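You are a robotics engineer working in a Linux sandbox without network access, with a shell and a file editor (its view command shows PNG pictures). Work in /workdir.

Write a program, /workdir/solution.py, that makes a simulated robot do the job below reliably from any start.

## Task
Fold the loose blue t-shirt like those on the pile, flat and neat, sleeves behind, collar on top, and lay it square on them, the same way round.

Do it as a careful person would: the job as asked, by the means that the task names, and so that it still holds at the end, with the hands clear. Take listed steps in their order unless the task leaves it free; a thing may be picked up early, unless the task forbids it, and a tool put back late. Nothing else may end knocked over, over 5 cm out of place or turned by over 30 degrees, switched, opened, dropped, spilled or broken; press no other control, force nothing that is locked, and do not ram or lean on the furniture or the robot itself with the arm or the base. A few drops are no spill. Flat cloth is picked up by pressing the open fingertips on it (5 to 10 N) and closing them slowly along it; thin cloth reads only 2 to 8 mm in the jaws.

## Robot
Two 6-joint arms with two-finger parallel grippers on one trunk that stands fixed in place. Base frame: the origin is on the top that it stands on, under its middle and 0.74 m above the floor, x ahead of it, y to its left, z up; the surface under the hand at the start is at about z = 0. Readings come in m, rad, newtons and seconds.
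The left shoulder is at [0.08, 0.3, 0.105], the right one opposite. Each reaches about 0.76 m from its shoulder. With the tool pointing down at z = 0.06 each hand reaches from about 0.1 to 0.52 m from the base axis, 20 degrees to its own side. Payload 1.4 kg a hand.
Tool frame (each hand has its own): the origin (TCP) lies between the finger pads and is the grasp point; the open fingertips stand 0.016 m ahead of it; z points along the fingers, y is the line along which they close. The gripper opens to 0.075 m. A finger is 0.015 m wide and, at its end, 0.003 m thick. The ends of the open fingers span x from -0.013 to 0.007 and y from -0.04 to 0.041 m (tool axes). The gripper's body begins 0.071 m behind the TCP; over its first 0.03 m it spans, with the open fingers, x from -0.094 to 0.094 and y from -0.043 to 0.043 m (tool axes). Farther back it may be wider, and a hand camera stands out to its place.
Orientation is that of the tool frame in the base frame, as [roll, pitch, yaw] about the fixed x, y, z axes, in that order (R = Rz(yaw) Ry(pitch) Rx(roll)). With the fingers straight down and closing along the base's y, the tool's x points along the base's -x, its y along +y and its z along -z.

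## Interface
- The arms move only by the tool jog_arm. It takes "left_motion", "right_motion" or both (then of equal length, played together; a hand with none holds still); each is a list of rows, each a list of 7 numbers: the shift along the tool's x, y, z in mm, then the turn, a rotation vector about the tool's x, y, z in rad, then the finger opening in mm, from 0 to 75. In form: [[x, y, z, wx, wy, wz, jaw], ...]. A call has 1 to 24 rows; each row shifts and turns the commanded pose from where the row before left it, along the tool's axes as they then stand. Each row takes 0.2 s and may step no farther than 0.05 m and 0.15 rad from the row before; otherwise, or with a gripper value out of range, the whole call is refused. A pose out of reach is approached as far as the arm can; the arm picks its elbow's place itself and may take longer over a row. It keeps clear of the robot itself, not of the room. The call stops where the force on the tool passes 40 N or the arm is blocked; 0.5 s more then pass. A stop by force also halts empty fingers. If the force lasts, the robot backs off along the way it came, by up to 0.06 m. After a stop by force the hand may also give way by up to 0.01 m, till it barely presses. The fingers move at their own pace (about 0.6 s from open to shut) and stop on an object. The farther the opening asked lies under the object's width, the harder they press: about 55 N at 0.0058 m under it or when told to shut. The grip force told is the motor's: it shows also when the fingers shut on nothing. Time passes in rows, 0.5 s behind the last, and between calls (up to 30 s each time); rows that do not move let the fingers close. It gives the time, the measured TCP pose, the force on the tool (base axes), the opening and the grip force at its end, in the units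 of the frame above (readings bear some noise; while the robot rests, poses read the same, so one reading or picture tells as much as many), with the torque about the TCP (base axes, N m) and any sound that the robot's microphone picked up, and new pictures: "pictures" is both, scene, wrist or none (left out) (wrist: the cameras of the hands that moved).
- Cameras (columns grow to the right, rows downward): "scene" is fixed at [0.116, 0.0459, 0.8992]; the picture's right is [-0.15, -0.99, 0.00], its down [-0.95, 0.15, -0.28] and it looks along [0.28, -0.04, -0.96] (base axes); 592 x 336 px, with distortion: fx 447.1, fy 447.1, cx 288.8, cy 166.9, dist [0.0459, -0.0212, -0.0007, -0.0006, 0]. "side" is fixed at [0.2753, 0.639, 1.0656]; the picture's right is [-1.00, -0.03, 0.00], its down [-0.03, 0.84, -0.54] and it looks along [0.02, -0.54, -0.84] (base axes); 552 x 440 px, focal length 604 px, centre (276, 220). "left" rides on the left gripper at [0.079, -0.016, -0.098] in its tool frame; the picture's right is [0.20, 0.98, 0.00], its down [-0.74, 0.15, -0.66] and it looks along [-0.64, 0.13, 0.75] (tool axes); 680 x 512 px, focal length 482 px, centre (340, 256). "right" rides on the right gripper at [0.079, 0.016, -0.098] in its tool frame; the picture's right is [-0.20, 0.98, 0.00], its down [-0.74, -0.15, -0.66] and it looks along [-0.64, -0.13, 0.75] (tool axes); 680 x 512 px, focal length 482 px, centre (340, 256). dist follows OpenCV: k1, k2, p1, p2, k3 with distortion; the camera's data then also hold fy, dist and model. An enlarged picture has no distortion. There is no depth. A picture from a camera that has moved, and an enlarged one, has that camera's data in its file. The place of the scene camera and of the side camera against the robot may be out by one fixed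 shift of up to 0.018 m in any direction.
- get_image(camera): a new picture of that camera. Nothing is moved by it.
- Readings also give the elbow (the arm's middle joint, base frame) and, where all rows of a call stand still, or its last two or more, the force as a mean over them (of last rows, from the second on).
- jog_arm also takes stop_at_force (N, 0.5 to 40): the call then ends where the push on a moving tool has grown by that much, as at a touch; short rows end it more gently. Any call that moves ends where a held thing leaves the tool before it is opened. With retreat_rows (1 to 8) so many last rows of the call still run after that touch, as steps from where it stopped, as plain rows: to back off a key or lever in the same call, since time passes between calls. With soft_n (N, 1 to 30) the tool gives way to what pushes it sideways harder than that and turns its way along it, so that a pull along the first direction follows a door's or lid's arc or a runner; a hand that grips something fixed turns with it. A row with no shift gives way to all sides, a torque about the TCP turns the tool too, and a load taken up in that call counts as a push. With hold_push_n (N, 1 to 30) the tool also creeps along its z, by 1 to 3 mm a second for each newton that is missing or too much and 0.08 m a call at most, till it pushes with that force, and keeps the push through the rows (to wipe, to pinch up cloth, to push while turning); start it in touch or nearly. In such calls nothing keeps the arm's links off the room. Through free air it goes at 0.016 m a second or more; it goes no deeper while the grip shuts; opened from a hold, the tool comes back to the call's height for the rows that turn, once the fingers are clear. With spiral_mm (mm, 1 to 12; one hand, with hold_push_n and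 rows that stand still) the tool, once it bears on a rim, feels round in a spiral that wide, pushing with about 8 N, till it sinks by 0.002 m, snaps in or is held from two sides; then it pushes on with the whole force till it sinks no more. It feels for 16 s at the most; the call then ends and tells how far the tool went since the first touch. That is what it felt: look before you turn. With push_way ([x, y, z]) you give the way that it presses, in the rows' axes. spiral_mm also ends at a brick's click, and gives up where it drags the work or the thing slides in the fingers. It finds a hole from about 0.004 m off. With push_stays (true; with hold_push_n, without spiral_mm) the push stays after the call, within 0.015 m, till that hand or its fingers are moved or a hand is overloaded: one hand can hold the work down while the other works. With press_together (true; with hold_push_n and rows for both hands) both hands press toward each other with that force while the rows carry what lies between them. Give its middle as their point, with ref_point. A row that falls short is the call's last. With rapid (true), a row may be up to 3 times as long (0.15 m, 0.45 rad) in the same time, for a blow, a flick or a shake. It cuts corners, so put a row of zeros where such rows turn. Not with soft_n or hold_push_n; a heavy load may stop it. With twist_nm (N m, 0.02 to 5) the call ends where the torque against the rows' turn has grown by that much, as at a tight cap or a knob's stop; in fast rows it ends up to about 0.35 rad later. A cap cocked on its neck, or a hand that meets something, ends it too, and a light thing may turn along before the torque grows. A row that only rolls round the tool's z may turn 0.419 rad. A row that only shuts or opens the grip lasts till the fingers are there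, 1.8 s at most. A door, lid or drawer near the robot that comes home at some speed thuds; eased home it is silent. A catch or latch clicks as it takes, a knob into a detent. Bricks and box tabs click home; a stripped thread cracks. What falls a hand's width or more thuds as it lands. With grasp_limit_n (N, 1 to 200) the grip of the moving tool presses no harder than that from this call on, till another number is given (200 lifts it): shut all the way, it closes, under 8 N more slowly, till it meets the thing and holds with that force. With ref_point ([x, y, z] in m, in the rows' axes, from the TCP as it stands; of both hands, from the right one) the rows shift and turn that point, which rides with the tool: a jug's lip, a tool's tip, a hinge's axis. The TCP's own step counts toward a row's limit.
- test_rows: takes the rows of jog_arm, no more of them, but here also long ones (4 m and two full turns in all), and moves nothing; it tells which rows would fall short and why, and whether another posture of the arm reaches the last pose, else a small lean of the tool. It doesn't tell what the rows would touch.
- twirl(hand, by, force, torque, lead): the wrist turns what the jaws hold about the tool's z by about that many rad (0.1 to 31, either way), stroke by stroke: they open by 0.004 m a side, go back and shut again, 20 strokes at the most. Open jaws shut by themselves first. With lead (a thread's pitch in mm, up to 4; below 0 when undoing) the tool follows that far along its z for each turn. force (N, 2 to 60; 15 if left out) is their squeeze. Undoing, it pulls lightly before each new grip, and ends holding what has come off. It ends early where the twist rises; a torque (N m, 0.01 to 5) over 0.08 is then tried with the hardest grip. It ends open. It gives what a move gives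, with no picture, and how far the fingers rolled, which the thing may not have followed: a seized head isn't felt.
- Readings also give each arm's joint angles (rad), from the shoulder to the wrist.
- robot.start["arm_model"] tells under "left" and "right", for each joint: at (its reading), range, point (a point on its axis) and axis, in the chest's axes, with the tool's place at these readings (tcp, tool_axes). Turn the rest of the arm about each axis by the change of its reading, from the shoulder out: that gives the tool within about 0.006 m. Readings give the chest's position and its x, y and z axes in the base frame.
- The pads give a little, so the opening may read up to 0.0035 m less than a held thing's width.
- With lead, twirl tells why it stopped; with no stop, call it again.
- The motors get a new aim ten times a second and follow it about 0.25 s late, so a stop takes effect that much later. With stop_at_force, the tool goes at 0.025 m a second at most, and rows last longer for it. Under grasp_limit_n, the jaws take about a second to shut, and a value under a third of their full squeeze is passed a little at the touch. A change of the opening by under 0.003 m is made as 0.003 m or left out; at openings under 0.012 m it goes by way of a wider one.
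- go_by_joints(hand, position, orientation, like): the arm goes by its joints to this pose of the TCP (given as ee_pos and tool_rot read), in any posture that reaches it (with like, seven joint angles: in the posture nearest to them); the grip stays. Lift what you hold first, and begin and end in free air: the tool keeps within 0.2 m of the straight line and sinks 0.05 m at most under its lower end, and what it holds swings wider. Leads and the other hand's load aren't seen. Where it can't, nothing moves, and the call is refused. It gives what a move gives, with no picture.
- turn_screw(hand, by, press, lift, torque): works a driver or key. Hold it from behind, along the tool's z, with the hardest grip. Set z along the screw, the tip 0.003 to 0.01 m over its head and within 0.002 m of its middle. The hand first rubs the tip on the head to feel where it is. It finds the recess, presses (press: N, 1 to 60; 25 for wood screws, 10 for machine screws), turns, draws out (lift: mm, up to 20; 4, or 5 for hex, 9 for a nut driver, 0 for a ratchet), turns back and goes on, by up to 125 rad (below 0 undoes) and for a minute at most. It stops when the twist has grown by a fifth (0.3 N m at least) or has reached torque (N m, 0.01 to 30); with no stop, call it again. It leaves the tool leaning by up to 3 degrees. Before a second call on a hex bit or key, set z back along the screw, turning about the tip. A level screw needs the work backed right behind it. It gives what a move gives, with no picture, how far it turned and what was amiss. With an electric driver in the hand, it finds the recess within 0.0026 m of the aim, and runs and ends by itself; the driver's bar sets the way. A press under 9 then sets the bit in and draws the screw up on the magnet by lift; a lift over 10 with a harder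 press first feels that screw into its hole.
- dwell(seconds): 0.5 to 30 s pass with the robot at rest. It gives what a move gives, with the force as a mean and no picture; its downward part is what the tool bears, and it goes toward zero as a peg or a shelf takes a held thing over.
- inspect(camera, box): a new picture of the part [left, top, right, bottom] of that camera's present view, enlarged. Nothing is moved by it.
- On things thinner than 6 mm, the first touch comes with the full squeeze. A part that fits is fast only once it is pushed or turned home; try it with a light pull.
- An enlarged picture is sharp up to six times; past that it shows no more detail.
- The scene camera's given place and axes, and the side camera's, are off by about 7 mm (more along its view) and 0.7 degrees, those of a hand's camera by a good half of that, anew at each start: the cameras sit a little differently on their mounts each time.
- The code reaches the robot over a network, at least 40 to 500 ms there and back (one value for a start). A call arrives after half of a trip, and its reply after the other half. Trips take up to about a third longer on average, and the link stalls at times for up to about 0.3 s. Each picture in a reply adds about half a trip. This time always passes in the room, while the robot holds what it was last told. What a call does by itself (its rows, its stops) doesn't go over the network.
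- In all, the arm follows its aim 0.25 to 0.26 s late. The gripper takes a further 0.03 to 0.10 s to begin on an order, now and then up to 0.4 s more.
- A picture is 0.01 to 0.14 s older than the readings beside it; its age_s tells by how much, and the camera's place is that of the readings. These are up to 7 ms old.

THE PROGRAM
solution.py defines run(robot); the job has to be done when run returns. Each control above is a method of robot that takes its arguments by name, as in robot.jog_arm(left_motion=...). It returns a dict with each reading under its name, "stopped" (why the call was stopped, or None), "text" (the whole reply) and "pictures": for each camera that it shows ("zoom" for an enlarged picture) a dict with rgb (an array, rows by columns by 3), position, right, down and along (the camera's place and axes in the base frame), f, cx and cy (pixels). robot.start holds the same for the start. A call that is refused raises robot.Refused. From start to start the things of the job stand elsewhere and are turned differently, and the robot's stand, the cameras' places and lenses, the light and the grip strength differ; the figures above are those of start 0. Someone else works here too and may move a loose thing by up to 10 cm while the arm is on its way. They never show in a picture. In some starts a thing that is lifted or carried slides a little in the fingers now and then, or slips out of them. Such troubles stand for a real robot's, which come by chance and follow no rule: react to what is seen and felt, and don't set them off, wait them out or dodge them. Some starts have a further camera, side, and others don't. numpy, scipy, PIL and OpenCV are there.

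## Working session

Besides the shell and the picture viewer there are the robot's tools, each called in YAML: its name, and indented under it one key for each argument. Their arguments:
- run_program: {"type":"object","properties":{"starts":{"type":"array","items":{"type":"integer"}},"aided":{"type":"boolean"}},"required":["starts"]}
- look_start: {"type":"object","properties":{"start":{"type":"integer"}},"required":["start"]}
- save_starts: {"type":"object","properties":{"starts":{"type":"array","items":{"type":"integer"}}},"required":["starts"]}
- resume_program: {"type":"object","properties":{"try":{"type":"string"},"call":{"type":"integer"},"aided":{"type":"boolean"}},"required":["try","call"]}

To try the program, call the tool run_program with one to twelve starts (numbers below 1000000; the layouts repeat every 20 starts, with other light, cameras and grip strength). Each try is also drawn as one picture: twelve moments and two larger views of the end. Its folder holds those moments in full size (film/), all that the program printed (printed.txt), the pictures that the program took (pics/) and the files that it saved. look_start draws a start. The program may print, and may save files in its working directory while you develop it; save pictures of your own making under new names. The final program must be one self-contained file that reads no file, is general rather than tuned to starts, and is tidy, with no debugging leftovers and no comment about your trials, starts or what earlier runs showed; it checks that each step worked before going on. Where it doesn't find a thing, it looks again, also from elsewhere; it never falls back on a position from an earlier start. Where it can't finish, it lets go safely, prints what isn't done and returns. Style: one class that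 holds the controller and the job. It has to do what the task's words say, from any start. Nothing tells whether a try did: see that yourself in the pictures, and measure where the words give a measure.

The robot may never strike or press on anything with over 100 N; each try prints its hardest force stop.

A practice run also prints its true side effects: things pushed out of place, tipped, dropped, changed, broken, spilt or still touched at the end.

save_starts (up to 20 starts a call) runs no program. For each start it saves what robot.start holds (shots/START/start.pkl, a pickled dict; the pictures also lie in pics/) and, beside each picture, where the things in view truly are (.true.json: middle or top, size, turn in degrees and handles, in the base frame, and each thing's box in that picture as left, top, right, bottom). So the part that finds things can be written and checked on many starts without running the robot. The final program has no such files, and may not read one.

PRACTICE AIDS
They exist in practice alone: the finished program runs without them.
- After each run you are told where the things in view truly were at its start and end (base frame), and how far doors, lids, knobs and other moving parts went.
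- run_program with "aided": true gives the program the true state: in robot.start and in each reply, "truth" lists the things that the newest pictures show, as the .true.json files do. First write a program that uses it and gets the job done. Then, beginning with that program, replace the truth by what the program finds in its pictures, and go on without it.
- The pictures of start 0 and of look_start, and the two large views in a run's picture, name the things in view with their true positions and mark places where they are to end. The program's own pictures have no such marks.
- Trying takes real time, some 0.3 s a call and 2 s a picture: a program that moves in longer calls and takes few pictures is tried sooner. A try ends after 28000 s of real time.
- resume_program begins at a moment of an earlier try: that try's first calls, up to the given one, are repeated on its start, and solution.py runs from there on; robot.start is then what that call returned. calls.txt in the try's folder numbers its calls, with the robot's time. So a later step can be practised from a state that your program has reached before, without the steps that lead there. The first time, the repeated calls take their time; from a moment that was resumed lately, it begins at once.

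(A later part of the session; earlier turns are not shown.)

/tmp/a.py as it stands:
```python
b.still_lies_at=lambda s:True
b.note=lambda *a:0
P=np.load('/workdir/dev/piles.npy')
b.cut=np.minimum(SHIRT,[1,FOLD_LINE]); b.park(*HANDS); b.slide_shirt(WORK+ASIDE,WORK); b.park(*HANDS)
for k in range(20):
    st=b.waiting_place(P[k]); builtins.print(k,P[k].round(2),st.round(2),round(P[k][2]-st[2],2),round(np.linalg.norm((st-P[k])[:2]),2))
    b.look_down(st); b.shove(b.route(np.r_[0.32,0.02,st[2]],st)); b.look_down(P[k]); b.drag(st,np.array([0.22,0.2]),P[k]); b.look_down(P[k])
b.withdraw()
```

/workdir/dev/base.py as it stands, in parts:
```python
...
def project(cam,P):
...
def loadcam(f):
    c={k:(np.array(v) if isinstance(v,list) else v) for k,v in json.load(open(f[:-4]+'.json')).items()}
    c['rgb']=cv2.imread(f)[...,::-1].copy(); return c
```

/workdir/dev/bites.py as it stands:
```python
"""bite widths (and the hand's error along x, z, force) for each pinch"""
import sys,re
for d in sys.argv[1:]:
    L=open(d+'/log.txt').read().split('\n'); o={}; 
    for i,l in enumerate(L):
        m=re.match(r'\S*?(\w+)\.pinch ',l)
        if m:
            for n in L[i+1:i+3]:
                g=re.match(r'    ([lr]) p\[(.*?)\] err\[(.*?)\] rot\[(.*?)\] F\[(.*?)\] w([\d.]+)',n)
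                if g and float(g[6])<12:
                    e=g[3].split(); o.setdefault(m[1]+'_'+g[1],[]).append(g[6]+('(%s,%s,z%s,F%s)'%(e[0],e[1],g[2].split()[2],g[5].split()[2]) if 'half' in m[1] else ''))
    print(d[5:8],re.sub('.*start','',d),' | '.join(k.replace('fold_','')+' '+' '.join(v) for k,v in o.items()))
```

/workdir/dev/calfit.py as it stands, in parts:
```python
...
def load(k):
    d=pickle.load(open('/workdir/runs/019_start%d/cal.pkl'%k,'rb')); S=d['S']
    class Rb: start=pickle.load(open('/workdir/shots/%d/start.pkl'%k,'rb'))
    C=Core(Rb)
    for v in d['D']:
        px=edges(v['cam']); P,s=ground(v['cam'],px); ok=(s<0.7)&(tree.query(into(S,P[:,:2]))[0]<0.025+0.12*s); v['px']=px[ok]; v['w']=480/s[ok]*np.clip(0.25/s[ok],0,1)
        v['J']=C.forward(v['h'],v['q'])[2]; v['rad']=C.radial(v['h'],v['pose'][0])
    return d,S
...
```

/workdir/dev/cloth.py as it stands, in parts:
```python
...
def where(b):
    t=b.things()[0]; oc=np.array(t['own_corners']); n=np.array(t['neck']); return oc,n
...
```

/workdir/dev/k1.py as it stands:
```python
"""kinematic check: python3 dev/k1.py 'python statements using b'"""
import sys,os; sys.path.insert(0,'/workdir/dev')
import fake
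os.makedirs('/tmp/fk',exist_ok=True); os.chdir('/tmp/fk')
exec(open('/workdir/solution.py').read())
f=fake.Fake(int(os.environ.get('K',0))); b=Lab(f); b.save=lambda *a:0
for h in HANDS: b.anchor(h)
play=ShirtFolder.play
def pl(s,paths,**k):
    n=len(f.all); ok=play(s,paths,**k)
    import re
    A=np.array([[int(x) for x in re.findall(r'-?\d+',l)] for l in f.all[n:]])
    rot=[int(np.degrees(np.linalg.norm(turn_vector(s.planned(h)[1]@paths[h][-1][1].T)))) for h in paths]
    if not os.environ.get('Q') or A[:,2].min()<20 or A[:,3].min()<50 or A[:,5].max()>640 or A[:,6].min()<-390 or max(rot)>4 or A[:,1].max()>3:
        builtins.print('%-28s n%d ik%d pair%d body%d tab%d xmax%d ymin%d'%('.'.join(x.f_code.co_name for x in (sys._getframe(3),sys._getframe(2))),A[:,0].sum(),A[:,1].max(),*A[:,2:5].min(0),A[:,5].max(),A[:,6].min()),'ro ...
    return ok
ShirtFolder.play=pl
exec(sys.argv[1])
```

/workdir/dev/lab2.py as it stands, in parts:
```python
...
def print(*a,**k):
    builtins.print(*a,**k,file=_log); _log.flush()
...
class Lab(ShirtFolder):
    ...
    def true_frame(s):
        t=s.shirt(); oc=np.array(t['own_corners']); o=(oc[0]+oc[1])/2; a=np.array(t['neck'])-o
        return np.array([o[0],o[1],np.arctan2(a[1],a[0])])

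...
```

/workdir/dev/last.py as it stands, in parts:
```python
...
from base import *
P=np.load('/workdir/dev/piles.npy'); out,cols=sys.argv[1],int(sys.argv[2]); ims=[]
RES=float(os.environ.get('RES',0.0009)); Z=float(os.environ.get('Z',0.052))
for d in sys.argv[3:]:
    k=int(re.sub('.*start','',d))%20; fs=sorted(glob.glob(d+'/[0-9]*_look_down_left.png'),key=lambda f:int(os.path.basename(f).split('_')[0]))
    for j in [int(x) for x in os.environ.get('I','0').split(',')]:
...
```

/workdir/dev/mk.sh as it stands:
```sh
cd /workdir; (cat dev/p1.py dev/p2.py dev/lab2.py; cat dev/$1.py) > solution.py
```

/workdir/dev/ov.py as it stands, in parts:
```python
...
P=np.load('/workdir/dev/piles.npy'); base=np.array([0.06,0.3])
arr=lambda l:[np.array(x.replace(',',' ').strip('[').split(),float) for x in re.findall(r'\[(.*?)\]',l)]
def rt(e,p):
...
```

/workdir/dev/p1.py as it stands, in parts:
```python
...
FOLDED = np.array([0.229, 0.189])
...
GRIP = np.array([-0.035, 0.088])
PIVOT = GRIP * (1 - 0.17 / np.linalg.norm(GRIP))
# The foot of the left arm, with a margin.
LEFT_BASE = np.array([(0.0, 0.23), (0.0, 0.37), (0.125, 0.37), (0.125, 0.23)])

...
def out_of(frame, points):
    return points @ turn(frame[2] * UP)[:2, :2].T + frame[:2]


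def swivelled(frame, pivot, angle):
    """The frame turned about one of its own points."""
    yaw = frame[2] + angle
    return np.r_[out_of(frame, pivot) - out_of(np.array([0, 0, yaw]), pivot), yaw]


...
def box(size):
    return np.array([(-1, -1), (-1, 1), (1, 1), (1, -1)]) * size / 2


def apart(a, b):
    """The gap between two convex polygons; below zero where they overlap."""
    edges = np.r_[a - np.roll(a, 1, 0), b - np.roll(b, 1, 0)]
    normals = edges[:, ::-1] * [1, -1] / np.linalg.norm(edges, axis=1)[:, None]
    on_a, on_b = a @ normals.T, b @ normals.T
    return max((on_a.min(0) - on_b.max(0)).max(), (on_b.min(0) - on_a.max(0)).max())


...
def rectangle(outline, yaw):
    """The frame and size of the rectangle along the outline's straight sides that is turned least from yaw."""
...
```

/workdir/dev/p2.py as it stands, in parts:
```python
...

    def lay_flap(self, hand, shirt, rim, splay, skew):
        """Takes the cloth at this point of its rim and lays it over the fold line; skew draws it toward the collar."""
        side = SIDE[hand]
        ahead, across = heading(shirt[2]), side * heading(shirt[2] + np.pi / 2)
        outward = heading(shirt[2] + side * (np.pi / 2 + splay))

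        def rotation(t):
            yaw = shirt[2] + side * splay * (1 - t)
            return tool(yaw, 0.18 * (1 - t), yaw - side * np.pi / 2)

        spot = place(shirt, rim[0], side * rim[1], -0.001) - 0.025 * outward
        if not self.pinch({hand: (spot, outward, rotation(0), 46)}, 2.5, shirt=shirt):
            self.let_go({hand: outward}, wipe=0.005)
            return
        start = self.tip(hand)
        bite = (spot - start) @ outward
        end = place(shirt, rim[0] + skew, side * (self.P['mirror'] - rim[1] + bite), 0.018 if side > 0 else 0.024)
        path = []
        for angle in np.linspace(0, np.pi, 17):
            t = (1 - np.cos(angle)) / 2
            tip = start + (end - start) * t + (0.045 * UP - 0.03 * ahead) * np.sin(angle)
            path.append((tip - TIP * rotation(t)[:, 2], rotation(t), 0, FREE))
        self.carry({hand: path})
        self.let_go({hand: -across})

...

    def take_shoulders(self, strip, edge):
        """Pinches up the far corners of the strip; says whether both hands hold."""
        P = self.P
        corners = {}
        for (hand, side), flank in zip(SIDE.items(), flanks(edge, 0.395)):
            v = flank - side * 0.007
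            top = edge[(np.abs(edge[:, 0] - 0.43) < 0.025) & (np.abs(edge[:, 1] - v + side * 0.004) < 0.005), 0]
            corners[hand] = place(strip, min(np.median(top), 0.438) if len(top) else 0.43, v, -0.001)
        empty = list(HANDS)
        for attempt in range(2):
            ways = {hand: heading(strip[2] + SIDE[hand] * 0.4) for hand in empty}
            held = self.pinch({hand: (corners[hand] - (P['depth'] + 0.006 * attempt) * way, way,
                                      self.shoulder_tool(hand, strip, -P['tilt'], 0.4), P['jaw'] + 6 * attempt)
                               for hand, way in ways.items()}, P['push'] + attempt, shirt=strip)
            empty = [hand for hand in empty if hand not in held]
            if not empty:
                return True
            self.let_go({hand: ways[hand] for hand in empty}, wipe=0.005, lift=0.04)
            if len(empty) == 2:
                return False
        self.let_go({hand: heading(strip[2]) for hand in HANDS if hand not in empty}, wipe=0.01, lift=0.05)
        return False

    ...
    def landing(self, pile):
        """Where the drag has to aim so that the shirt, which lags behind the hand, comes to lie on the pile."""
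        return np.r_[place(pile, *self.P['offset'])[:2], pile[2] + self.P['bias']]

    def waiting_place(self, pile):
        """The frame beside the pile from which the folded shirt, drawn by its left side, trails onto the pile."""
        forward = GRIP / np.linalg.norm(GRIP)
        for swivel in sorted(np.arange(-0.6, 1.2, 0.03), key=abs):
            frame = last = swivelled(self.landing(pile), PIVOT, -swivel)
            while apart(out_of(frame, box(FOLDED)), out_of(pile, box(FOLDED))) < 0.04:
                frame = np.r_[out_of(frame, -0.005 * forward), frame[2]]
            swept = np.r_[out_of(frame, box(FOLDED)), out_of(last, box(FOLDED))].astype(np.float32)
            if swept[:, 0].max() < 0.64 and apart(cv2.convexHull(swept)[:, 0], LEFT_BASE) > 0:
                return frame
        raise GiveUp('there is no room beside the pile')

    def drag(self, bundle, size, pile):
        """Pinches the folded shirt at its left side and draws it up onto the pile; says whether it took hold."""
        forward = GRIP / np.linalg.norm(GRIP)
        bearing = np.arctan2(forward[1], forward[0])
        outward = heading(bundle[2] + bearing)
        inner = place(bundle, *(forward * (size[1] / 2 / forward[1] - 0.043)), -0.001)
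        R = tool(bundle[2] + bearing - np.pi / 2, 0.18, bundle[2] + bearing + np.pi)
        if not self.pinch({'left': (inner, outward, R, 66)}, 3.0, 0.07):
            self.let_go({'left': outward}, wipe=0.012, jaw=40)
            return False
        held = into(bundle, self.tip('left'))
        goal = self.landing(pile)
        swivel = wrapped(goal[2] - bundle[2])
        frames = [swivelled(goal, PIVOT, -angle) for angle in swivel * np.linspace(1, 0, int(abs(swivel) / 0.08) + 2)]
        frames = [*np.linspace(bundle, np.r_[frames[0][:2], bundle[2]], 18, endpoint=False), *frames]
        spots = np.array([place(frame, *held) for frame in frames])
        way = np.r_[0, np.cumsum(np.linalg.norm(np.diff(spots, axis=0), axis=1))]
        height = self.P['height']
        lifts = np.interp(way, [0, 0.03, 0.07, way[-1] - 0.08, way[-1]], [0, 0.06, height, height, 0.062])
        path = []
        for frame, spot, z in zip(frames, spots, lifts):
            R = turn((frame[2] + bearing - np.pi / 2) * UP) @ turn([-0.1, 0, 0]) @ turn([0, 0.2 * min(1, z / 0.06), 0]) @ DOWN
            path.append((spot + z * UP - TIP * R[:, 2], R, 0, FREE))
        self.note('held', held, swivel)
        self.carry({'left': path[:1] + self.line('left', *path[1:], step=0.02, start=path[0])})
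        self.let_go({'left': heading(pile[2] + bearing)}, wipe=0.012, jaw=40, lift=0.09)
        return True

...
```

```bash
cd /workdir; python3 - <<'EOF'
s=open('dev/p2.py').read()
a=s.index("        forward = GRIP / np.linalg.norm(GRIP)\n        for swivel"); b=s.index("    def drag(")
s=s[:a]+'''        options = []
        for swivel in np.arange(-0.6, 1.2, 0.03):
            frame = last = swivelled(self.landing(pile), PIVOT, -swivel)
            while apart(out_of(frame, box(FOLDED)), out_of(pile, box(FOLDED))) < 0.04:
                frame = np.r_[out_of(frame, -0.05 * GRIP), frame[2]]
            swept = np.r_[out_of(frame, box(FOLDED)), out_of(last, box(FOLDED))].astype(np.float32)
            cramped = max(0, swept[:, 0].max() - 0.64) + max(0, -apart(cv2.convexHull(swept)[:, 0], LEFT_FOOT))
            options.append((abs(swivel) + 30 * cramped, frame))
        return min(options, key=lambda option: option[0])[1]

'''+s[b:]
open('dev/p2.py','w').write(s)
s=open('dev/p1.py').read()
s=s.replace("LEFT_BASE = np.array([(0.0, 0.23), (0.0, 0.37), (0.125, 0.37), (0.125, 0.23)])","LEFT_FOOT = np.array([(0.0, 0.24), (0.0, 0.36), (0.122, 0.36), (0.122, 0.24)])")
open('dev/p1.py','w').write(s)
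EOF
sh dev/mk.sh e20;  Q=1 python3 dev/k1.py "exec(open('/tmp/a.py').read())" | grep -v let_go
```

```text
0 [0.24 0.5  0.49] [0.42 0.33 0.46] 0.03 0.25
1 [0.24 0.49 0.1 ] [0.35 0.27 0.07] 0.03 0.25
2 [0.26 0.53 0.49] [0.44 0.36 0.46] 0.03 0.25
3 [0.28 0.52 0.09] [0.38 0.29 0.06] 0.03 0.25
drag.carry                   n22 ik0 pair510 body95 tab84 xmax517 ymin255 rot [6]
4 [ 0.32  0.37 -0.44] [ 0.3   0.12 -0.47] 0.03 0.25
5 [0.24 0.47 0.28] [0.39 0.27 0.25] 0.03 0.25
6 [ 0.3   0.42 -0.24] [ 0.32  0.17 -0.27] 0.03 0.25
7 [0.24 0.53 0.51] [0.43 0.37 0.48] 0.03 0.25
8 [ 0.24  0.47 -0.1 ] [ 0.3   0.23 -0.13] 0.03 0.25
9 [0.31 0.45 0.05] [0.41 0.22 0.02] 0.03 0.25
10 [ 0.27  0.47 -0.56] [ 0.28  0.2  -0.29] -0.27 0.27
pinch.press                  n12 ik0 pair510 body44 tab74 xmax427 ymin255 rot [0]
drag.pinch                   n4 ik0 pair510 body44 tab71 xmax426 ymin255 rot [0]
drag.pinch                   n10 ik0 pair510 body49 tab67 xmax433 ymin240 rot [0]
drag.carry                   n25 ik0 pair507 body46 tab83 xmax466 ymin236 rot [2]
11 [0.28 0.39 0.26] [0.42 0.19 0.23] 0.03 0.25
12 [0.33 0.52 0.52] [0.5  0.33 0.31] 0.21 0.26
<module>.shove               n27 ik0 pair201 body164 tab75 xmax648 ymin-71 rot [0]
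shove.rise                   n4 ik0 pair510 body136 tab86 xmax646 ymin255 rot [3]
drag.carry                   n24 ik0 pair510 body112 tab83 xmax592 ymin255 rot [6]
13 [0.22 0.48 0.02] [ 0.31  0.25 -0.01] 0.03 0.25
14 [0.26 0.36 0.24] [0.4  0.15 0.21] 0.03 0.25
15 [0.24 0.47 0.33] [0.4  0.28 0.3 ] 0.03 0.25
16 [ 0.28  0.44 -0.51] [ 0.26  0.18 -0.42] -0.09 0.26
pinch.press                  n12 ik0 pair508 body41 tab74 xmax426 ymin246 rot [0]
drag.pinch                   n4 ik0 pair507 body40 tab72 xmax424 ymin236 rot [0]
drag.pinch                   n10 ik0 pair492 body43 tab67 xmax432 ymin219 rot [0]
drag.carry                   n23 ik0 pair483 body40 tab82 xmax472 ymin216 rot [2]
17 [ 0.28  0.47 -0.03] [ 0.36  0.24 -0.06] 0.03 0.25
18 [0.24 0.52 0.23] [0.37 0.31 0.2 ] 0.03 0.25
19 [ 0.26  0.43 -0.02] [ 0.34  0.2  -0.05] 0.03 0.25
```

run_program:
  starts: [124,126,131,134,135,136,138,139,130,132,122,121]
  aided: true

```text
start 124: the program ran to its end; ended at 234 s after 125 calls; force stops 0; side effects: none; picture: runs/025_start124/film.png
truly, at the start (base frame, m): blue t-shirt middle [0.329, -0.058, 0.002], its own corners (two of the hem, then the upper outer ends) [[0.153, -0.283, 0.002], [0.06, 0.037, 0.002], [0.369, 0.216, 0.003], [0.509, -0.269, 0.003]], the middle of its top edge [0.524, -0.002, 0.002], 100% lying open; folded blue t-shirt middle [0.317, 0.372, 0.031], turned -115.0 degrees; folded blue t-shirt middle [0.31, 0.37, 0.01], turned -118.0 degrees
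truly, at the end (base frame, m): blue t-shirt middle [0.308, 0.372, 0.055], its own corners (two of the hem, then the upper outer ends) [[0.412, 0.359, 0.048], [0.331, 0.259, 0.047], [0.37, 0.383, 0.051], [0.31, 0.397, 0.048]], the middle of its top edge [0.405, 0.323, 0.047], 27% lying open; folded blue t-shirt middle [0.317, 0.372, 0.031], turned -115.0 degrees; folded blue t-shirt middle [0.31, 0.37, 0.01], turned -118.0 degrees

start 126: the program ran to its end; ended at 245 s after 112 calls; force stops 0; side effects: none; picture: runs/025_start126/film.png
truly, at the start (base frame, m): blue t-shirt middle [0.337, -0.035, 0.002], its own corners (two of the hem, then the upper outer ends) [[0.08, -0.158, 0.002], [0.139, 0.17, 0.002], [0.495, 0.193, 0.003], [0.405, -0.304, 0.003]], the middle of its top edge [0.537, -0.071, 0.002], 100% lying open; folded blue t-shirt middle [0.297, 0.416, 0.031], turned -104.0 degrees; folded blue t-shirt middle [0.293, 0.407, 0.01], turned -107.0 degrees
truly, at the end (base frame, m): blue t-shirt middle [0.293, 0.407, 0.055], its own corners (two of the hem, then the upper outer ends) [[0.396, 0.432, 0.047], [0.351, 0.306, 0.047], [0.331, 0.424, 0.053], [0.312, 0.391, 0.046]], the middle of its top edge [0.397, 0.385, 0.051], 27% lying open; folded blue t-shirt middle [0.297, 0.416, 0.031], turned -104.0 degrees; folded blue t-shirt middle [0.293, 0.407, 0.01], turned -107.0 degrees

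start 131: the program ran to its end; ended at 295 s after 140 calls; force stops 0; side effects: none; picture: runs/025_start131/film.png
truly, at the start (base frame, m): blue t-shirt middle [0.413, 0.043, 0.002], its own corners (two of the hem, then the upper outer ends) [[0.189, -0.133, 0.002], [0.175, 0.199, 0.002], [0.517, 0.3, 0.003], [0.539, -0.204, 0.003]], the middle of its top edge [0.616, 0.052, 0.002], 100% lying open; folded blue t-shirt middle [0.28, 0.39, 0.031], turned -75.0 degrees; folded blue t-shirt middle [0.282, 0.387, 0.01], turned -77.0 degrees
truly, at the end (base frame, m): blue t-shirt middle [0.28, 0.396, 0.055], its own corners (two of the hem, then the upper outer ends) [[0.364, 0.48, 0.048], [0.399, 0.352, 0.047], [0.315, 0.434, 0.05], [0.265, 0.442, 0.052]], the middle of its top edge [0.368, 0.414, 0.047], 27% lying open; folded blue t-shirt middle [0.28, 0.39, 0.031], turned -74.0 degrees; folded blue t-shirt middle [0.282, 0.387, 0.01], turned -77.0 degrees

start 134: the program ran to its end; ended at 257 s after 125 calls; force stops 0; side effects: none; picture: runs/025_start134/film.png
truly, at the start (base frame, m): blue t-shirt middle [0.372, -0.079, 0.002], its own corners (two of the hem, then the upper outer ends) [[0.145, -0.252, 0.002], [0.136, 0.081, 0.002], [0.48, 0.177, 0.003], [0.494, -0.328, 0.003]], the middle of its top edge [0.575, -0.073, 0.002], 100% lying open; folded blue t-shirt middle [0.259, 0.358, 0.031], turned -76.0 degrees; folded blue t-shirt middle [0.261, 0.356, 0.01], turned -79.0 degrees
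truly, at the end (base frame, m): blue t-shirt middle [0.245, 0.356, 0.055], its own corners (two of the hem, then the upper outer ends) [[0.324, 0.44, 0.048], [0.352, 0.302, 0.047], [0.237, 0.33, 0.047], [0.225, 0.415, 0.051]], the middle of its top edge [0.35, 0.352, 0.049], 27% lying open; folded blue t-shirt middle [0.259, 0.358, 0.031], turned -76.0 degrees; folded blue t-shirt middle [0.261, 0.356, 0.01], turned -79.0 degrees
truly, parts that move: right small pail handle turns from 0 (shut) to 266 (open) degrees: -0 at the start, -0 to -0 on the way, -0 at the end

start 135: the program ran to its end; ended at 284 s after 131 calls; force stops 0; side effects: none; picture: runs/025_start135/film.png
truly, at the start (base frame, m): blue t-shirt middle [0.386, 0.009, 0.002], its own corners (two of the hem, then the upper outer ends) [[0.126, -0.109, 0.002], [0.192, 0.217, 0.002], [0.548, 0.234, 0.003], [0.449, -0.261, 0.003]], the middle of its top edge [0.585, -0.031, 0.002], 100% lying open; folded blue t-shirt middle [0.243, 0.469, 0.031], turned -71.0 degrees; folded blue t-shirt middle [0.245, 0.464, 0.01], turned -74.0 degrees
truly, at the end (base frame, m): blue t-shirt middle [0.23, 0.476, 0.056], its own corners (two of the hem, then the upper outer ends) [[0.306, 0.54, 0.047], [0.323, 0.42, 0.047], [0.25, 0.443, 0.047], [0.211, 0.528, 0.052]], the middle of its top edge [0.332, 0.496, 0.047], 26% lying open; folded blue t-shirt middle [0.243, 0.47, 0.031], turned -71.0 degrees; folded blue t-shirt middle [0.245, 0.464, 0.01], turned -74.0 degrees

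start 136: the program ran to its end; ended at 280 s after 124 calls; force stops 0; side effects: none; picture: runs/025_start136/film.png
truly, at the start (base frame, m): blue t-shirt middle [0.366, -0.02, 0.002], its own corners (two of the hem, then the upper outer ends) [[0.094, -0.107, 0.002], [0.197, 0.21, 0.002], [0.553, 0.185, 0.003], [0.398, -0.295, 0.003]], the middle of its top edge [0.559, -0.082, 0.002], 100% lying open; folded blue t-shirt middle [0.276, 0.437, 0.031], turned -119.0 degrees; folded blue t-shirt middle [0.269, 0.435, 0.01], turned -122.0 degrees
truly, at the end (base frame, m): blue t-shirt middle [0.258, 0.447, 0.054], its own corners (two of the hem, then the upper outer ends) [[0.371, 0.428, 0.048], [0.284, 0.317, 0.035], [0.295, 0.444, 0.046], [0.277, 0.5, 0.056]], the middle of its top edge [0.337, 0.395, 0.047], 27% lying open; folded blue t-shirt middle [0.28, 0.452, 0.031], turned -123.0 degrees; folded blue t-shirt middle [0.269, 0.437, 0.01], turned -122.0 degrees

start 138: the program ran to its end; ended at 254 s after 122 calls; force stops 0; side effects: none; picture: runs/025_start138/film.png
truly, at the start (base frame, m): blue t-shirt middle [0.309, 0.015, 0.002], its own corners (two of the hem, then the upper outer ends) [[0.08, -0.155, 0.002], [0.075, 0.178, 0.002], [0.42, 0.269, 0.003], [0.428, -0.235, 0.003]], the middle of its top edge [0.512, 0.018, 0.002], 100% lying open; folded blue t-shirt middle [0.237, 0.521, 0.031], turned -77.0 degrees; folded blue t-shirt middle [0.239, 0.519, 0.01], turned -79.0 degrees
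truly, at the end (base frame, m): blue t-shirt middle [0.225, 0.521, 0.055], its own corners (two of the hem, then the upper outer ends) [[0.312, 0.604, 0.048], [0.326, 0.462, 0.047], [0.247, 0.553, 0.047], [0.207, 0.541, 0.046]], the middle of its top edge [0.326, 0.533, 0.05], 26% lying open; folded blue t-shirt middle [0.237, 0.521, 0.031], turned -76.0 degrees; folded blue t-shirt middle [0.239, 0.519, 0.01], turned -79.0 degrees

start 139: the program ran to its end; ended at 281 s after 123 calls; force stops 0; side effects: none; picture: runs/025_start139/film.png
truly, at the start (base frame, m): blue t-shirt middle [0.37, -0.066, 0.002], its own corners (two of the hem, then the upper outer ends) [[0.187, -0.285, 0.002], [0.104, 0.037, 0.002], [0.418, 0.207, 0.003], [0.544, -0.282, 0.003]], the middle of its top edge [0.566, -0.016, 0.002], 100% lying open; folded blue t-shirt middle [0.256, 0.432, 0.031], turned -91.0 degrees; folded blue t-shirt middle [0.255, 0.422, 0.01], turned -93.0 degrees
truly, at the end (base frame, m): blue t-shirt middle [0.248, 0.44, 0.054], its own corners (two of the hem, then the upper outer ends) [[0.348, 0.479, 0.046], [0.341, 0.361, 0.047], [0.29, 0.466, 0.063], [0.28, 0.453, 0.046]], the middle of its top edge [0.345, 0.432, 0.048], 27% lying open; folded blue t-shirt middle [0.256, 0.432, 0.031], turned -91.0 degrees; folded blue t-shirt middle [0.255, 0.422, 0.01], turned -93.0 degrees

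start 130: the program ran to its end; ended at 307 s after 125 calls; force stops 0; side effects: none; picture: runs/025_start130/film.png
truly, at the start (base frame, m): blue t-shirt middle [0.496, 0.056, 0.002], its own corners (two of the hem, then the upper outer ends) [[0.292, -0.144, 0.002], [0.242, 0.186, 0.002], [0.57, 0.321, 0.002], [0.648, -0.176, 0.003]], the middle of its top edge [0.697, 0.087, 0.002], 100% lying open; folded blue t-shirt middle [0.27, 0.468, 0.031], turned -122.0 degrees; folded blue t-shirt middle [0.263, 0.466, 0.01], turned -125.0 degrees
truly, at the end (base frame, m): blue t-shirt middle [0.253, 0.482, 0.055], its own corners (two of the hem, then the upper outer ends) [[0.35, 0.456, 0.047], [0.266, 0.362, 0.047], [0.274, 0.461, 0.046], [0.249, 0.508, 0.046]], the middle of its top edge [0.331, 0.423, 0.049], 27% lying open; folded blue t-shirt middle [0.271, 0.471, 0.031], turned -124.0 degrees; folded blue t-shirt middle [0.263, 0.466, 0.01], turned -125.0 degrees

start 132: the program ran to its end; ended at 278 s after 129 calls; force stops 0; side effects: none; picture: runs/025_start132/film.png
truly, at the start (base frame, m): blue t-shirt middle [0.361, 0.033, 0.002], its own corners (two of the hem, then the upper outer ends) [[0.113, -0.108, 0.002], [0.148, 0.223, 0.002], [0.502, 0.272, 0.003], [0.449, -0.23, 0.003]], the middle of its top edge [0.563, 0.012, 0.002], 100% lying open; folded blue t-shirt middle [0.327, 0.524, 0.031], turned -60.0 degrees; folded blue t-shirt middle [0.329, 0.513, 0.01], turned -62.0 degrees
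truly, at the end (base frame, m): blue t-shirt middle [0.323, 0.535, 0.055], its own corners (two of the hem, then the upper outer ends) [[0.37, 0.629, 0.047], [0.442, 0.523, 0.047], [0.348, 0.541, 0.047], [0.272, 0.592, 0.055]], the middle of its top edge [0.413, 0.588, 0.049], 26% lying open; folded blue t-shirt middle [0.327, 0.525, 0.031], turned -60.0 degrees; folded blue t-shirt middle [0.329, 0.513, 0.01], turned -62.0 degrees

start 122: the program ran to its end; ended at 316 s after 156 calls; force stops 1, the hardest at 40 N; side effects: none; picture: runs/025_start122/film.png
truly, at the start (base frame, m): blue t-shirt middle [0.317, 0.018, 0.002], its own corners (two of the hem, then the upper outer ends) [[0.046, -0.072, 0.002], [0.145, 0.246, 0.002], [0.502, 0.225, 0.003], [0.351, -0.257, 0.003]], the middle of its top edge [0.51, -0.042, 0.002], 100% lying open; folded blue t-shirt middle [0.255, 0.529, 0.031], turned -62.0 degrees; folded blue t-shirt middle [0.257, 0.517, 0.01], turned -65.0 degrees
truly, at the end (base frame, m): blue t-shirt middle [0.276, 0.521, 0.051], its own corners (two of the hem, then the upper outer ends) [[0.326, 0.616, 0.047], [0.389, 0.514, 0.013], [0.295, 0.511, 0.051], [0.289, 0.515, 0.046]], the middle of its top edge [0.351, 0.575, 0.047], 27% lying open; folded blue t-shirt middle [0.254, 0.52, 0.01], turned -64.0 degrees; folded blue t-shirt middle [0.243, 0.539, 0.031], turned -59.0 degrees

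start 121: the program ran to its end; ended at 250 s after 127 calls; force stops 0; side effects: none; picture: runs/025_start121/film.png
truly, at the start (base frame, m): blue t-shirt middle [0.369, -0.043, 0.002], its own corners (two of the hem, then the upper outer ends) [[0.165, -0.242, 0.002], [0.115, 0.087, 0.002], [0.445, 0.224, 0.003], [0.52, -0.275, 0.003]], the middle of its top edge [0.57, -0.013, 0.002], 100% lying open; folded blue t-shirt middle [0.235, 0.492, 0.031], turned -84.0 degrees; folded blue t-shirt middle [0.237, 0.488, 0.01], turned -87.0 degrees
truly, at the end (base frame, m): blue t-shirt middle [0.221, 0.506, 0.055], its own corners (two of the hem, then the upper outer ends) [[0.324, 0.566, 0.048], [0.331, 0.438, 0.049], [0.233, 0.529, 0.054], [0.217, 0.478, 0.047]], the middle of its top edge [0.316, 0.517, 0.047], 27% lying open; folded blue t-shirt middle [0.233, 0.498, 0.031], turned -83.0 degrees; folded blue t-shirt middle [0.237, 0.489, 0.01], turned -86.0 degrees
```

```bash
cd /workdir; cat > dev/ev.py <<'EOF'
"""usage: ev.py runs...: the true corners in the frame of the pile's top shirt as it lies at the end"""
import sys,re,ast,numpy as np
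np.set_printoptions(precision=0,suppress=True,linewidth=200)
P=np.load('/workdir/dev/piles.npy')
for d in sys.argv[1:]:
    k=int(re.sub('.*start','',d))%20; L=open(d+'/log.txt').read().split('\n')
    for i,l in enumerate(L):
        if l.startswith('laid {'):
            t=ast.literal_eval(l[5:]); p=ast.literal_eval(L[i+1][6:]); x,y,a=P[k]
            if p: p=max(p,key=lambda x:x[0][2]); x,y,a=*p[0][:2],np.radians(p[1]+90)
            R=np.array([[np.cos(a),-np.sin(a)],[np.sin(a),np.cos(a)]]); f=lambda p:np.c_[(np.array(p)[:,:2]-[x,y])@R,np.array(p)[:,2]]*1000
            c=f(t['corners']); o=f(t['own_corners']); n=f([t['neck']])[0]
            u=np.sort(c[:,0]); v=np.sort(c[:,1]); top=c[c[:,0]>0].mean(0); low=c[c[:,0]<0].mean(0)
            print(re.sub('.*start','',d),'u %.0f..%.0f neck %.0f,%.0f hem %.0f %.0f'%(u[0],u[-1],*n[:2],o[0,0],o[1,0]),'v %.0f..%.0f'%(v[0],v[-1]),'mid %.0f %.0f'%((u[0]-3+n[0]+12)/2,(v[0]+v[-1])/2),'rot %.2f'%((top[1]-low[1])/(top[0]-low[0])),'top',t['top_z'],'low %.0f'%c[:,2].min(),'pile moved',(np.array([x,y])-P[k,:2])@R*1000,[l for l in L if l.startswith('variant')][0][8:])
EOF
python3 dev/ev.py runs/025_*; python3 dev/bites.py runs/025_* | sed 's/side_l/L/; s/lay_flap/flap/g; s/take_shoulders/sh/g'; grep -H -E "STOP|Not done|Traceback" runs/025_*/log.txt | cut -c1-250; python3 dev/last.py /tmp/a.png 6 runs/025_*
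```

```text
121 u -110..107 neck 85,9 hem 99 90 v -80..94 mid -8 7 rot -0.05 top 0.084 low 52 pile moved [-1.  6.] {'depth': 0.036, 'jaw': 62, 'push': 4} 0.105
122 u -73..123 neck 111,-25 hem 111 112 v -123..55 mid 23 -34 rot 0.01 top 0.082 low 15 pile moved [-5. 15.] {'tilt': 0.1} 0.085
124 u -112..103 neck 100,-7 hem 92 60 v -110..96 mid -1 -7 rot -0.14 top 0.083 low 47 pile moved [0. 0.] {} 0.085
126 u -103..99 neck 105,-6 hem 92 79 v -115..87 mid 5 -14 rot -0.10 top 0.079 low 49 pile moved [0. 0.] {'depth': 0.042, 'jaw': 62} 0.105
130 u -125..79 neck 77,-6 hem 74 57 v -110..99 mid -20 -5 rot -0.13 top 0.082 low 50 pile moved [-1.  3.] {} 0.085
131 u -103..113 neck 91,-1 hem 106 104 v -95..97 mid -1 1 rot -0.06 top 0.082 low 51 pile moved [0. 0.] {'tilt': 0.1} 0.085
132 u -95..103 neck 106,12 hem 89 99 v -87..99 mid 10 6 rot -0.04 top 0.088 low 39 pile moved [1. 1.] {'depth': 0.042, 'jaw': 62} 0.105
134 u -107..89 neck 87,-28 hem 83 77 v -104..100 mid -5 -2 rot -0.08 top 0.084 low 46 pile moved [0. 0.] {'depth': 0.036, 'jaw': 62, 'push': 4} 0.105
135 u -121..101 neck 93,-4 hem 82 59 v -104..116 mid -10 6 rot -0.25 top 0.082 low 44 pile moved [0. 1.] {} 0.105
136 u -120..96 neck 79,-17 hem 89 77 v -128..83 mid -16 -22 rot -0.17 top 0.078 low 37 pile moved [-5. 15.] {'depth': 0.042, 'jaw': 62} 0.085
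138 u -119..100 neck 89,-10 hem 93 72 v -102..106 mid -10 2 rot -0.13 top 0.081 low 46 pile moved [0. 0.] {'tilt': 0.1} 0.105
139 u -109..105 neck 89,2 hem 91 86 v -96..104 mid -5 4 rot -0.12 top 0.079 low 46 pile moved [0. 0.] {'depth': 0.036, 'jaw': 62, 'push': 4} 0.085
025 121 flap_l 1.9 | flap_r 2.4 | sh_l 1.9 | sh_r 0.0 1.9 | drag_l 7.8
025 122 flap_l 2.5 | flap_r 2.1 | sh_l 3.7 2.3 | sh_r 1.2 2.3 | drag_l 7.6
025 124 flap_l 2.7 | flap_r 2.7 | sh_l 2.9 | sh_r 0.0 1.6 | drag_l 7.9
025 126 flap_l 2.0 | flap_r 2.0 | sh_l 4.5 | sh_r 5.0 | drag_l 6.7
025 130 flap_l 2.6 | flap_r 2.6 | sh_l 3.2 | sh_r 1.6 | drag_l 8.2
025 131 flap_l 2.0 | flap_r 2.4 | sh_l 2.4 4.0 | sh_r 0.0 0.0 1.6 | drag_l 7.6
025 132 flap_l 2.6 | flap_r 2.0 | sh_l 3.2 | sh_r 3.2 | drag_l 8.1
025 134 flap_l 2.5 | flap_r 2.5 | sh_l 3.2 | sh_r 2.5 | drag_l 7.3
025 135 flap_l 2.5 | flap_r 2.1 | sh_l 4.6 4.0 | sh_r 1.3 0.0 3.7 | drag_l 6.4
025 136 flap_l 2.8 | flap_r 2.4 | sh_l 2.8 | sh_r 2.4 | drag_l 8.0
025 138 flap_l 2.6 | flap_r 1.9 | sh_l 2.6 | sh_r 1.9 | drag_l 7.4
025 139 flap_l 2.2 | flap_r 2.7 | sh_l 4.6 | sh_r 2.4 | drag_l 8.6
runs/025_start122/log.txt:STOP stopped in row 7 (right hand): the force on the tool passed its limit at 40 N (the readings are from after the stop); the commanded pose is now the measured one [(array([ 0.29,  0.78,  0.  ,  1.17,  1.04,  1.11, -0.72])
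```

View /tmp/a.png

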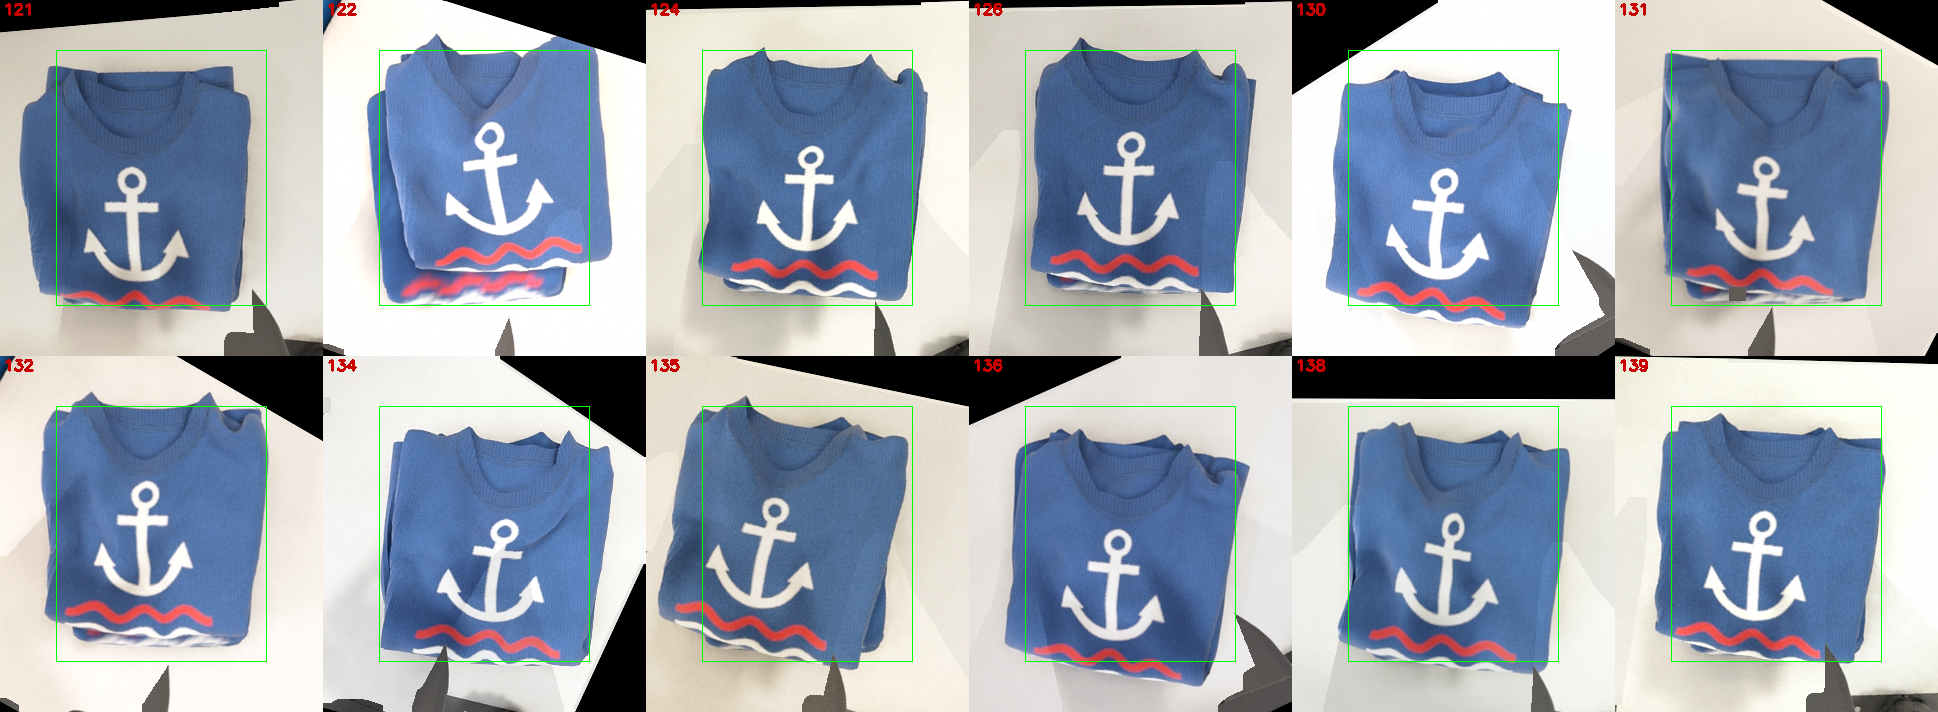

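```bash
cd /workdir; for d in runs/025_*; do echo $d $(grep -E "^(held|onpile|hem )" $d/log.txt | cut -c1-90 | tr '\n' ' '); grep -E "^(folded|stage )" $d/log.txt | tail -3 | tr '\n' ' '; echo; done; I=2 python3 - <<'EOF'
import sys,glob,re,os; sys.path.insert(0,'/workdir/dev')
from base import *
ims=[]
for d in sorted(glob.glob('runs/025_*')):
    fs=sorted(glob.glob(d+'/[0-9]*_look_down_left.png'),key=lambda f:int(os.path.basename(f).split('_')[0]))
    L=[l for l in open(d+'/log.txt') if l.startswith('folded')]
    x,y,a=np.array(re.findall(r'\[(.*?)\]',L[-2])[0].split(),float); RES=0.0009; Z=0.02; O=[]
    for f in fs[-6:-4]:
        c=loadcam(f); u,v=np.meshgrid(np.arange(0.15,-0.15,-RES),np.arange(0.145,-0.145,-RES),indexing='ij')
        pts=np.stack([x+u*np.cos(a)-v*np.sin(a),y+u*np.sin(a)+v*np.cos(a),0*u+Z],-1)
        px=(project(c,pts.reshape(-1,3)).reshape(*u.shape,2)-0.5).astype(np.float32)
        O.append(cv2.remap(c['rgb'],px[...,0],px[...,1],cv2.INTER_LINEAR)[...,::-1].copy())
    g=O[1].astype(int); dark=(np.ptp(g,axis=2)<0.3*g.max(2)+6)&(g.max(2)<0.45*np.percentile(g.max(2),95))
    dark=cv2.dilate(cv2.erode(dark.astype(np.uint8),np.ones((5,5))),np.ones((13,13)))>0
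    im=np.where(dark[...,None],O[0],O[1]); im=(255*(im/255.)**0.7).astype(np.uint8)
    cv2.rectangle(im,(int((0.145-0.0945)/RES),int((0.15-0.1145)/RES)),(int((0.145+0.0945)/RES),int((0.15+0.1145)/RES)),(0,255,0),1)
    cv2.putText(im,re.sub('.*start','',d),(3,14),0,0.5,(0,0,200),2); ims.append(im)
cv2.imwrite('/tmp/a.png',np.vstack([np.hstack(ims[:6]),np.hstack(ims[6:])]))
EOF
```

```text
runs/025_start121 hem -0.02260321051939456 [ 0.095 -0.065] [ 0.096 -0.072] held [-0.024 0.059] -0.030679035119013598 onpile [-0. 0.019] 0.025000000000000355 0.8070300221443176 [-0.114 -0.093] [0.114 0.12
stage [0.337 0.278 0.075] folded [0.226 0.501 0.099] [0.222 0.189] 0.84 0.7 stage [0.336 0.278 0.069] 
runs/025_start122 hem -0.008263869688597453 [ 0.109 -0.069] [ 0.102 -0.078] held [-0.014 0.052] 0.07665181337230997 onpile [ 0.018 -0.011] 0.1600000000000006 0.6332882046699524 [-0.115 -0.12 ] [0.134 0.109]
stage [0.439 0.365 0.463] folded [0.255 0.529 0.489] [0.222 0.185] 0.77 0.71 stage [0.441 0.364 0.459] 
runs/025_start124 hem -0.002903575518680011 [ 0.128 -0.049] [ 0.115 -0.065] held [-0.019 0.054] -0.03916309683131658 onpile [ 0.005 -0.002] -0.04999999999999938 0.7388470768928528 [-0.113 -0.11 ] [0.119 0.1
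stage [ 0.295  0.123 -0.478] folded [ 0.318  0.372 -0.449] [0.22  0.186] 0.69 0.7 stage [ 0.295  0.124 -0.479] 
runs/025_start126 hem -0.0024915855109766995 [ 0.093 -0.071] [ 0.096 -0.08 ] held [-0.017 0.052] 0.003253775575567275 onpile [ 0.01 -0.003] -0.04999999999999938 0.7554420828819275 [-0.107 -0.116] [0.128 0.09
stage [ 0.324  0.167 -0.287] folded [ 0.299  0.415 -0.249] [0.218 0.186] 0.76 0.71 stage [ 0.326  0.168 -0.279] 
runs/025_start130 hem -0.010846377094573057 [ 0.08 -0.095] [ 0.084 -0.094] held [-0.023 0.055] -0.39995311258398214 onpile [-0.01 0.003] -0.1549999999999998 0.6146359443664551 [-0.132 -0.111] [0.105 0.113
stage [ 0.286  0.2   -0.246] folded [ 0.268  0.474 -0.576] [0.223 0.19 ] 0.72 0.71 stage [ 0.285  0.2   -0.246] 
runs/025_start131 hem -0.01344918341737996 [ 0.079 -0.099] [ 0.084 -0.095] held [-0.018 0.066] 0.06448584541386149 onpile [0.008 0.009] 0.04000000000000048 0.7268109917640686 [-0.108 -0.109] [0.123 0.103]
stage [0.419 0.188 0.231] folded [0.274 0.393 0.266] [0.222 0.188] 0.71 0.7 stage [0.419 0.191 0.236] 
runs/025_start132 hem -0.00304058180071493 [ 0.098 -0.08 ] [ 0.096 -0.08 ] held [-0.017 0.062] 0.16600764807046708 onpile [0.011 0.011] -0.019999999999999574 0.8210899829864502 [-0.106 -0.098] [0.126 0.111
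stage [0.502 0.333 0.296] folded [0.332 0.527 0.509] [0.222 0.186] 0.76 0.71 stage [0.502 0.334 0.299] 
runs/025_start134 hem -0.01813275125680642 [ 0.093 -0.1 ] [ 0.091 -0.095] held [-0.024 0.068] 0.03890304633928299 onpile [-0.004 0.004] -0.04999999999999938 0.7515001893043518 [-0.112 -0.111] [0.108 0.10
stage [0.391 0.141 0.203] folded [0.253 0.349 0.238] [0.217 0.186] 0.7 0.71 stage [0.392 0.143 0.208] 
runs/025_start135 hem -0.0041318639084771 [ 0.075 -0.092] [ 0.084 -0.091] held [-0.018 0.063] -0.002572257882759388 onpile [-0. 0.014] -0.16999999999999993 0.7154712677001953 [-0.125 -0.106] [0.124 0.12
stage [0.397 0.289 0.29 ] folded [0.241 0.483 0.318] [0.225 0.191] 0.76 0.69 stage [0.396 0.289 0.288] 
runs/025_start136 hem -0.008663669770930277 [ 0.087 -0.09 ] [ 0.088 -0.092] held [-0.024 0.056] -0.1847956641159456 onpile [-0.012 0.004] -0.13999999999999968 0.7035760283470154 [-0.134 -0.117] [0.105 0.10
stage [ 0.265  0.189 -0.387] folded [ 0.274  0.446 -0.506] [0.222 0.189] 0.78 0.71 stage [ 0.265  0.188 -0.386] 
runs/025_start138 hem -0.0060316935120739 [ 0.094 -0.075] [ 0.096 -0.079] held [-0.026 0.063] 0.04269291559414645 onpile [-0.003 0.006] -0.09499999999999975 0.8107519745826721 [-0.12 -0.108] [0.114 0.10
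stage [0.367 0.313 0.209] folded [0.228 0.519 0.239] [0.222 0.188] 0.77 0.71 stage [0.367 0.313 0.209] 
runs/025_start139 hem -0.011060206394233893 [ 0.078 -0.099] [ 0.083 -0.093] held [-0.02 0.061] 0.0031090483831399673 onpile [-0. 0.006] -0.07999999999999963 0.8014286756515503 [-0.114 -0.103] [0.115 0.11
stage [ 0.338  0.202 -0.031] folded [ 0.252  0.436 -0.012] [0.217 0.185] 0.79 0.72 stage [ 0.336  0.201 -0.042] 
```

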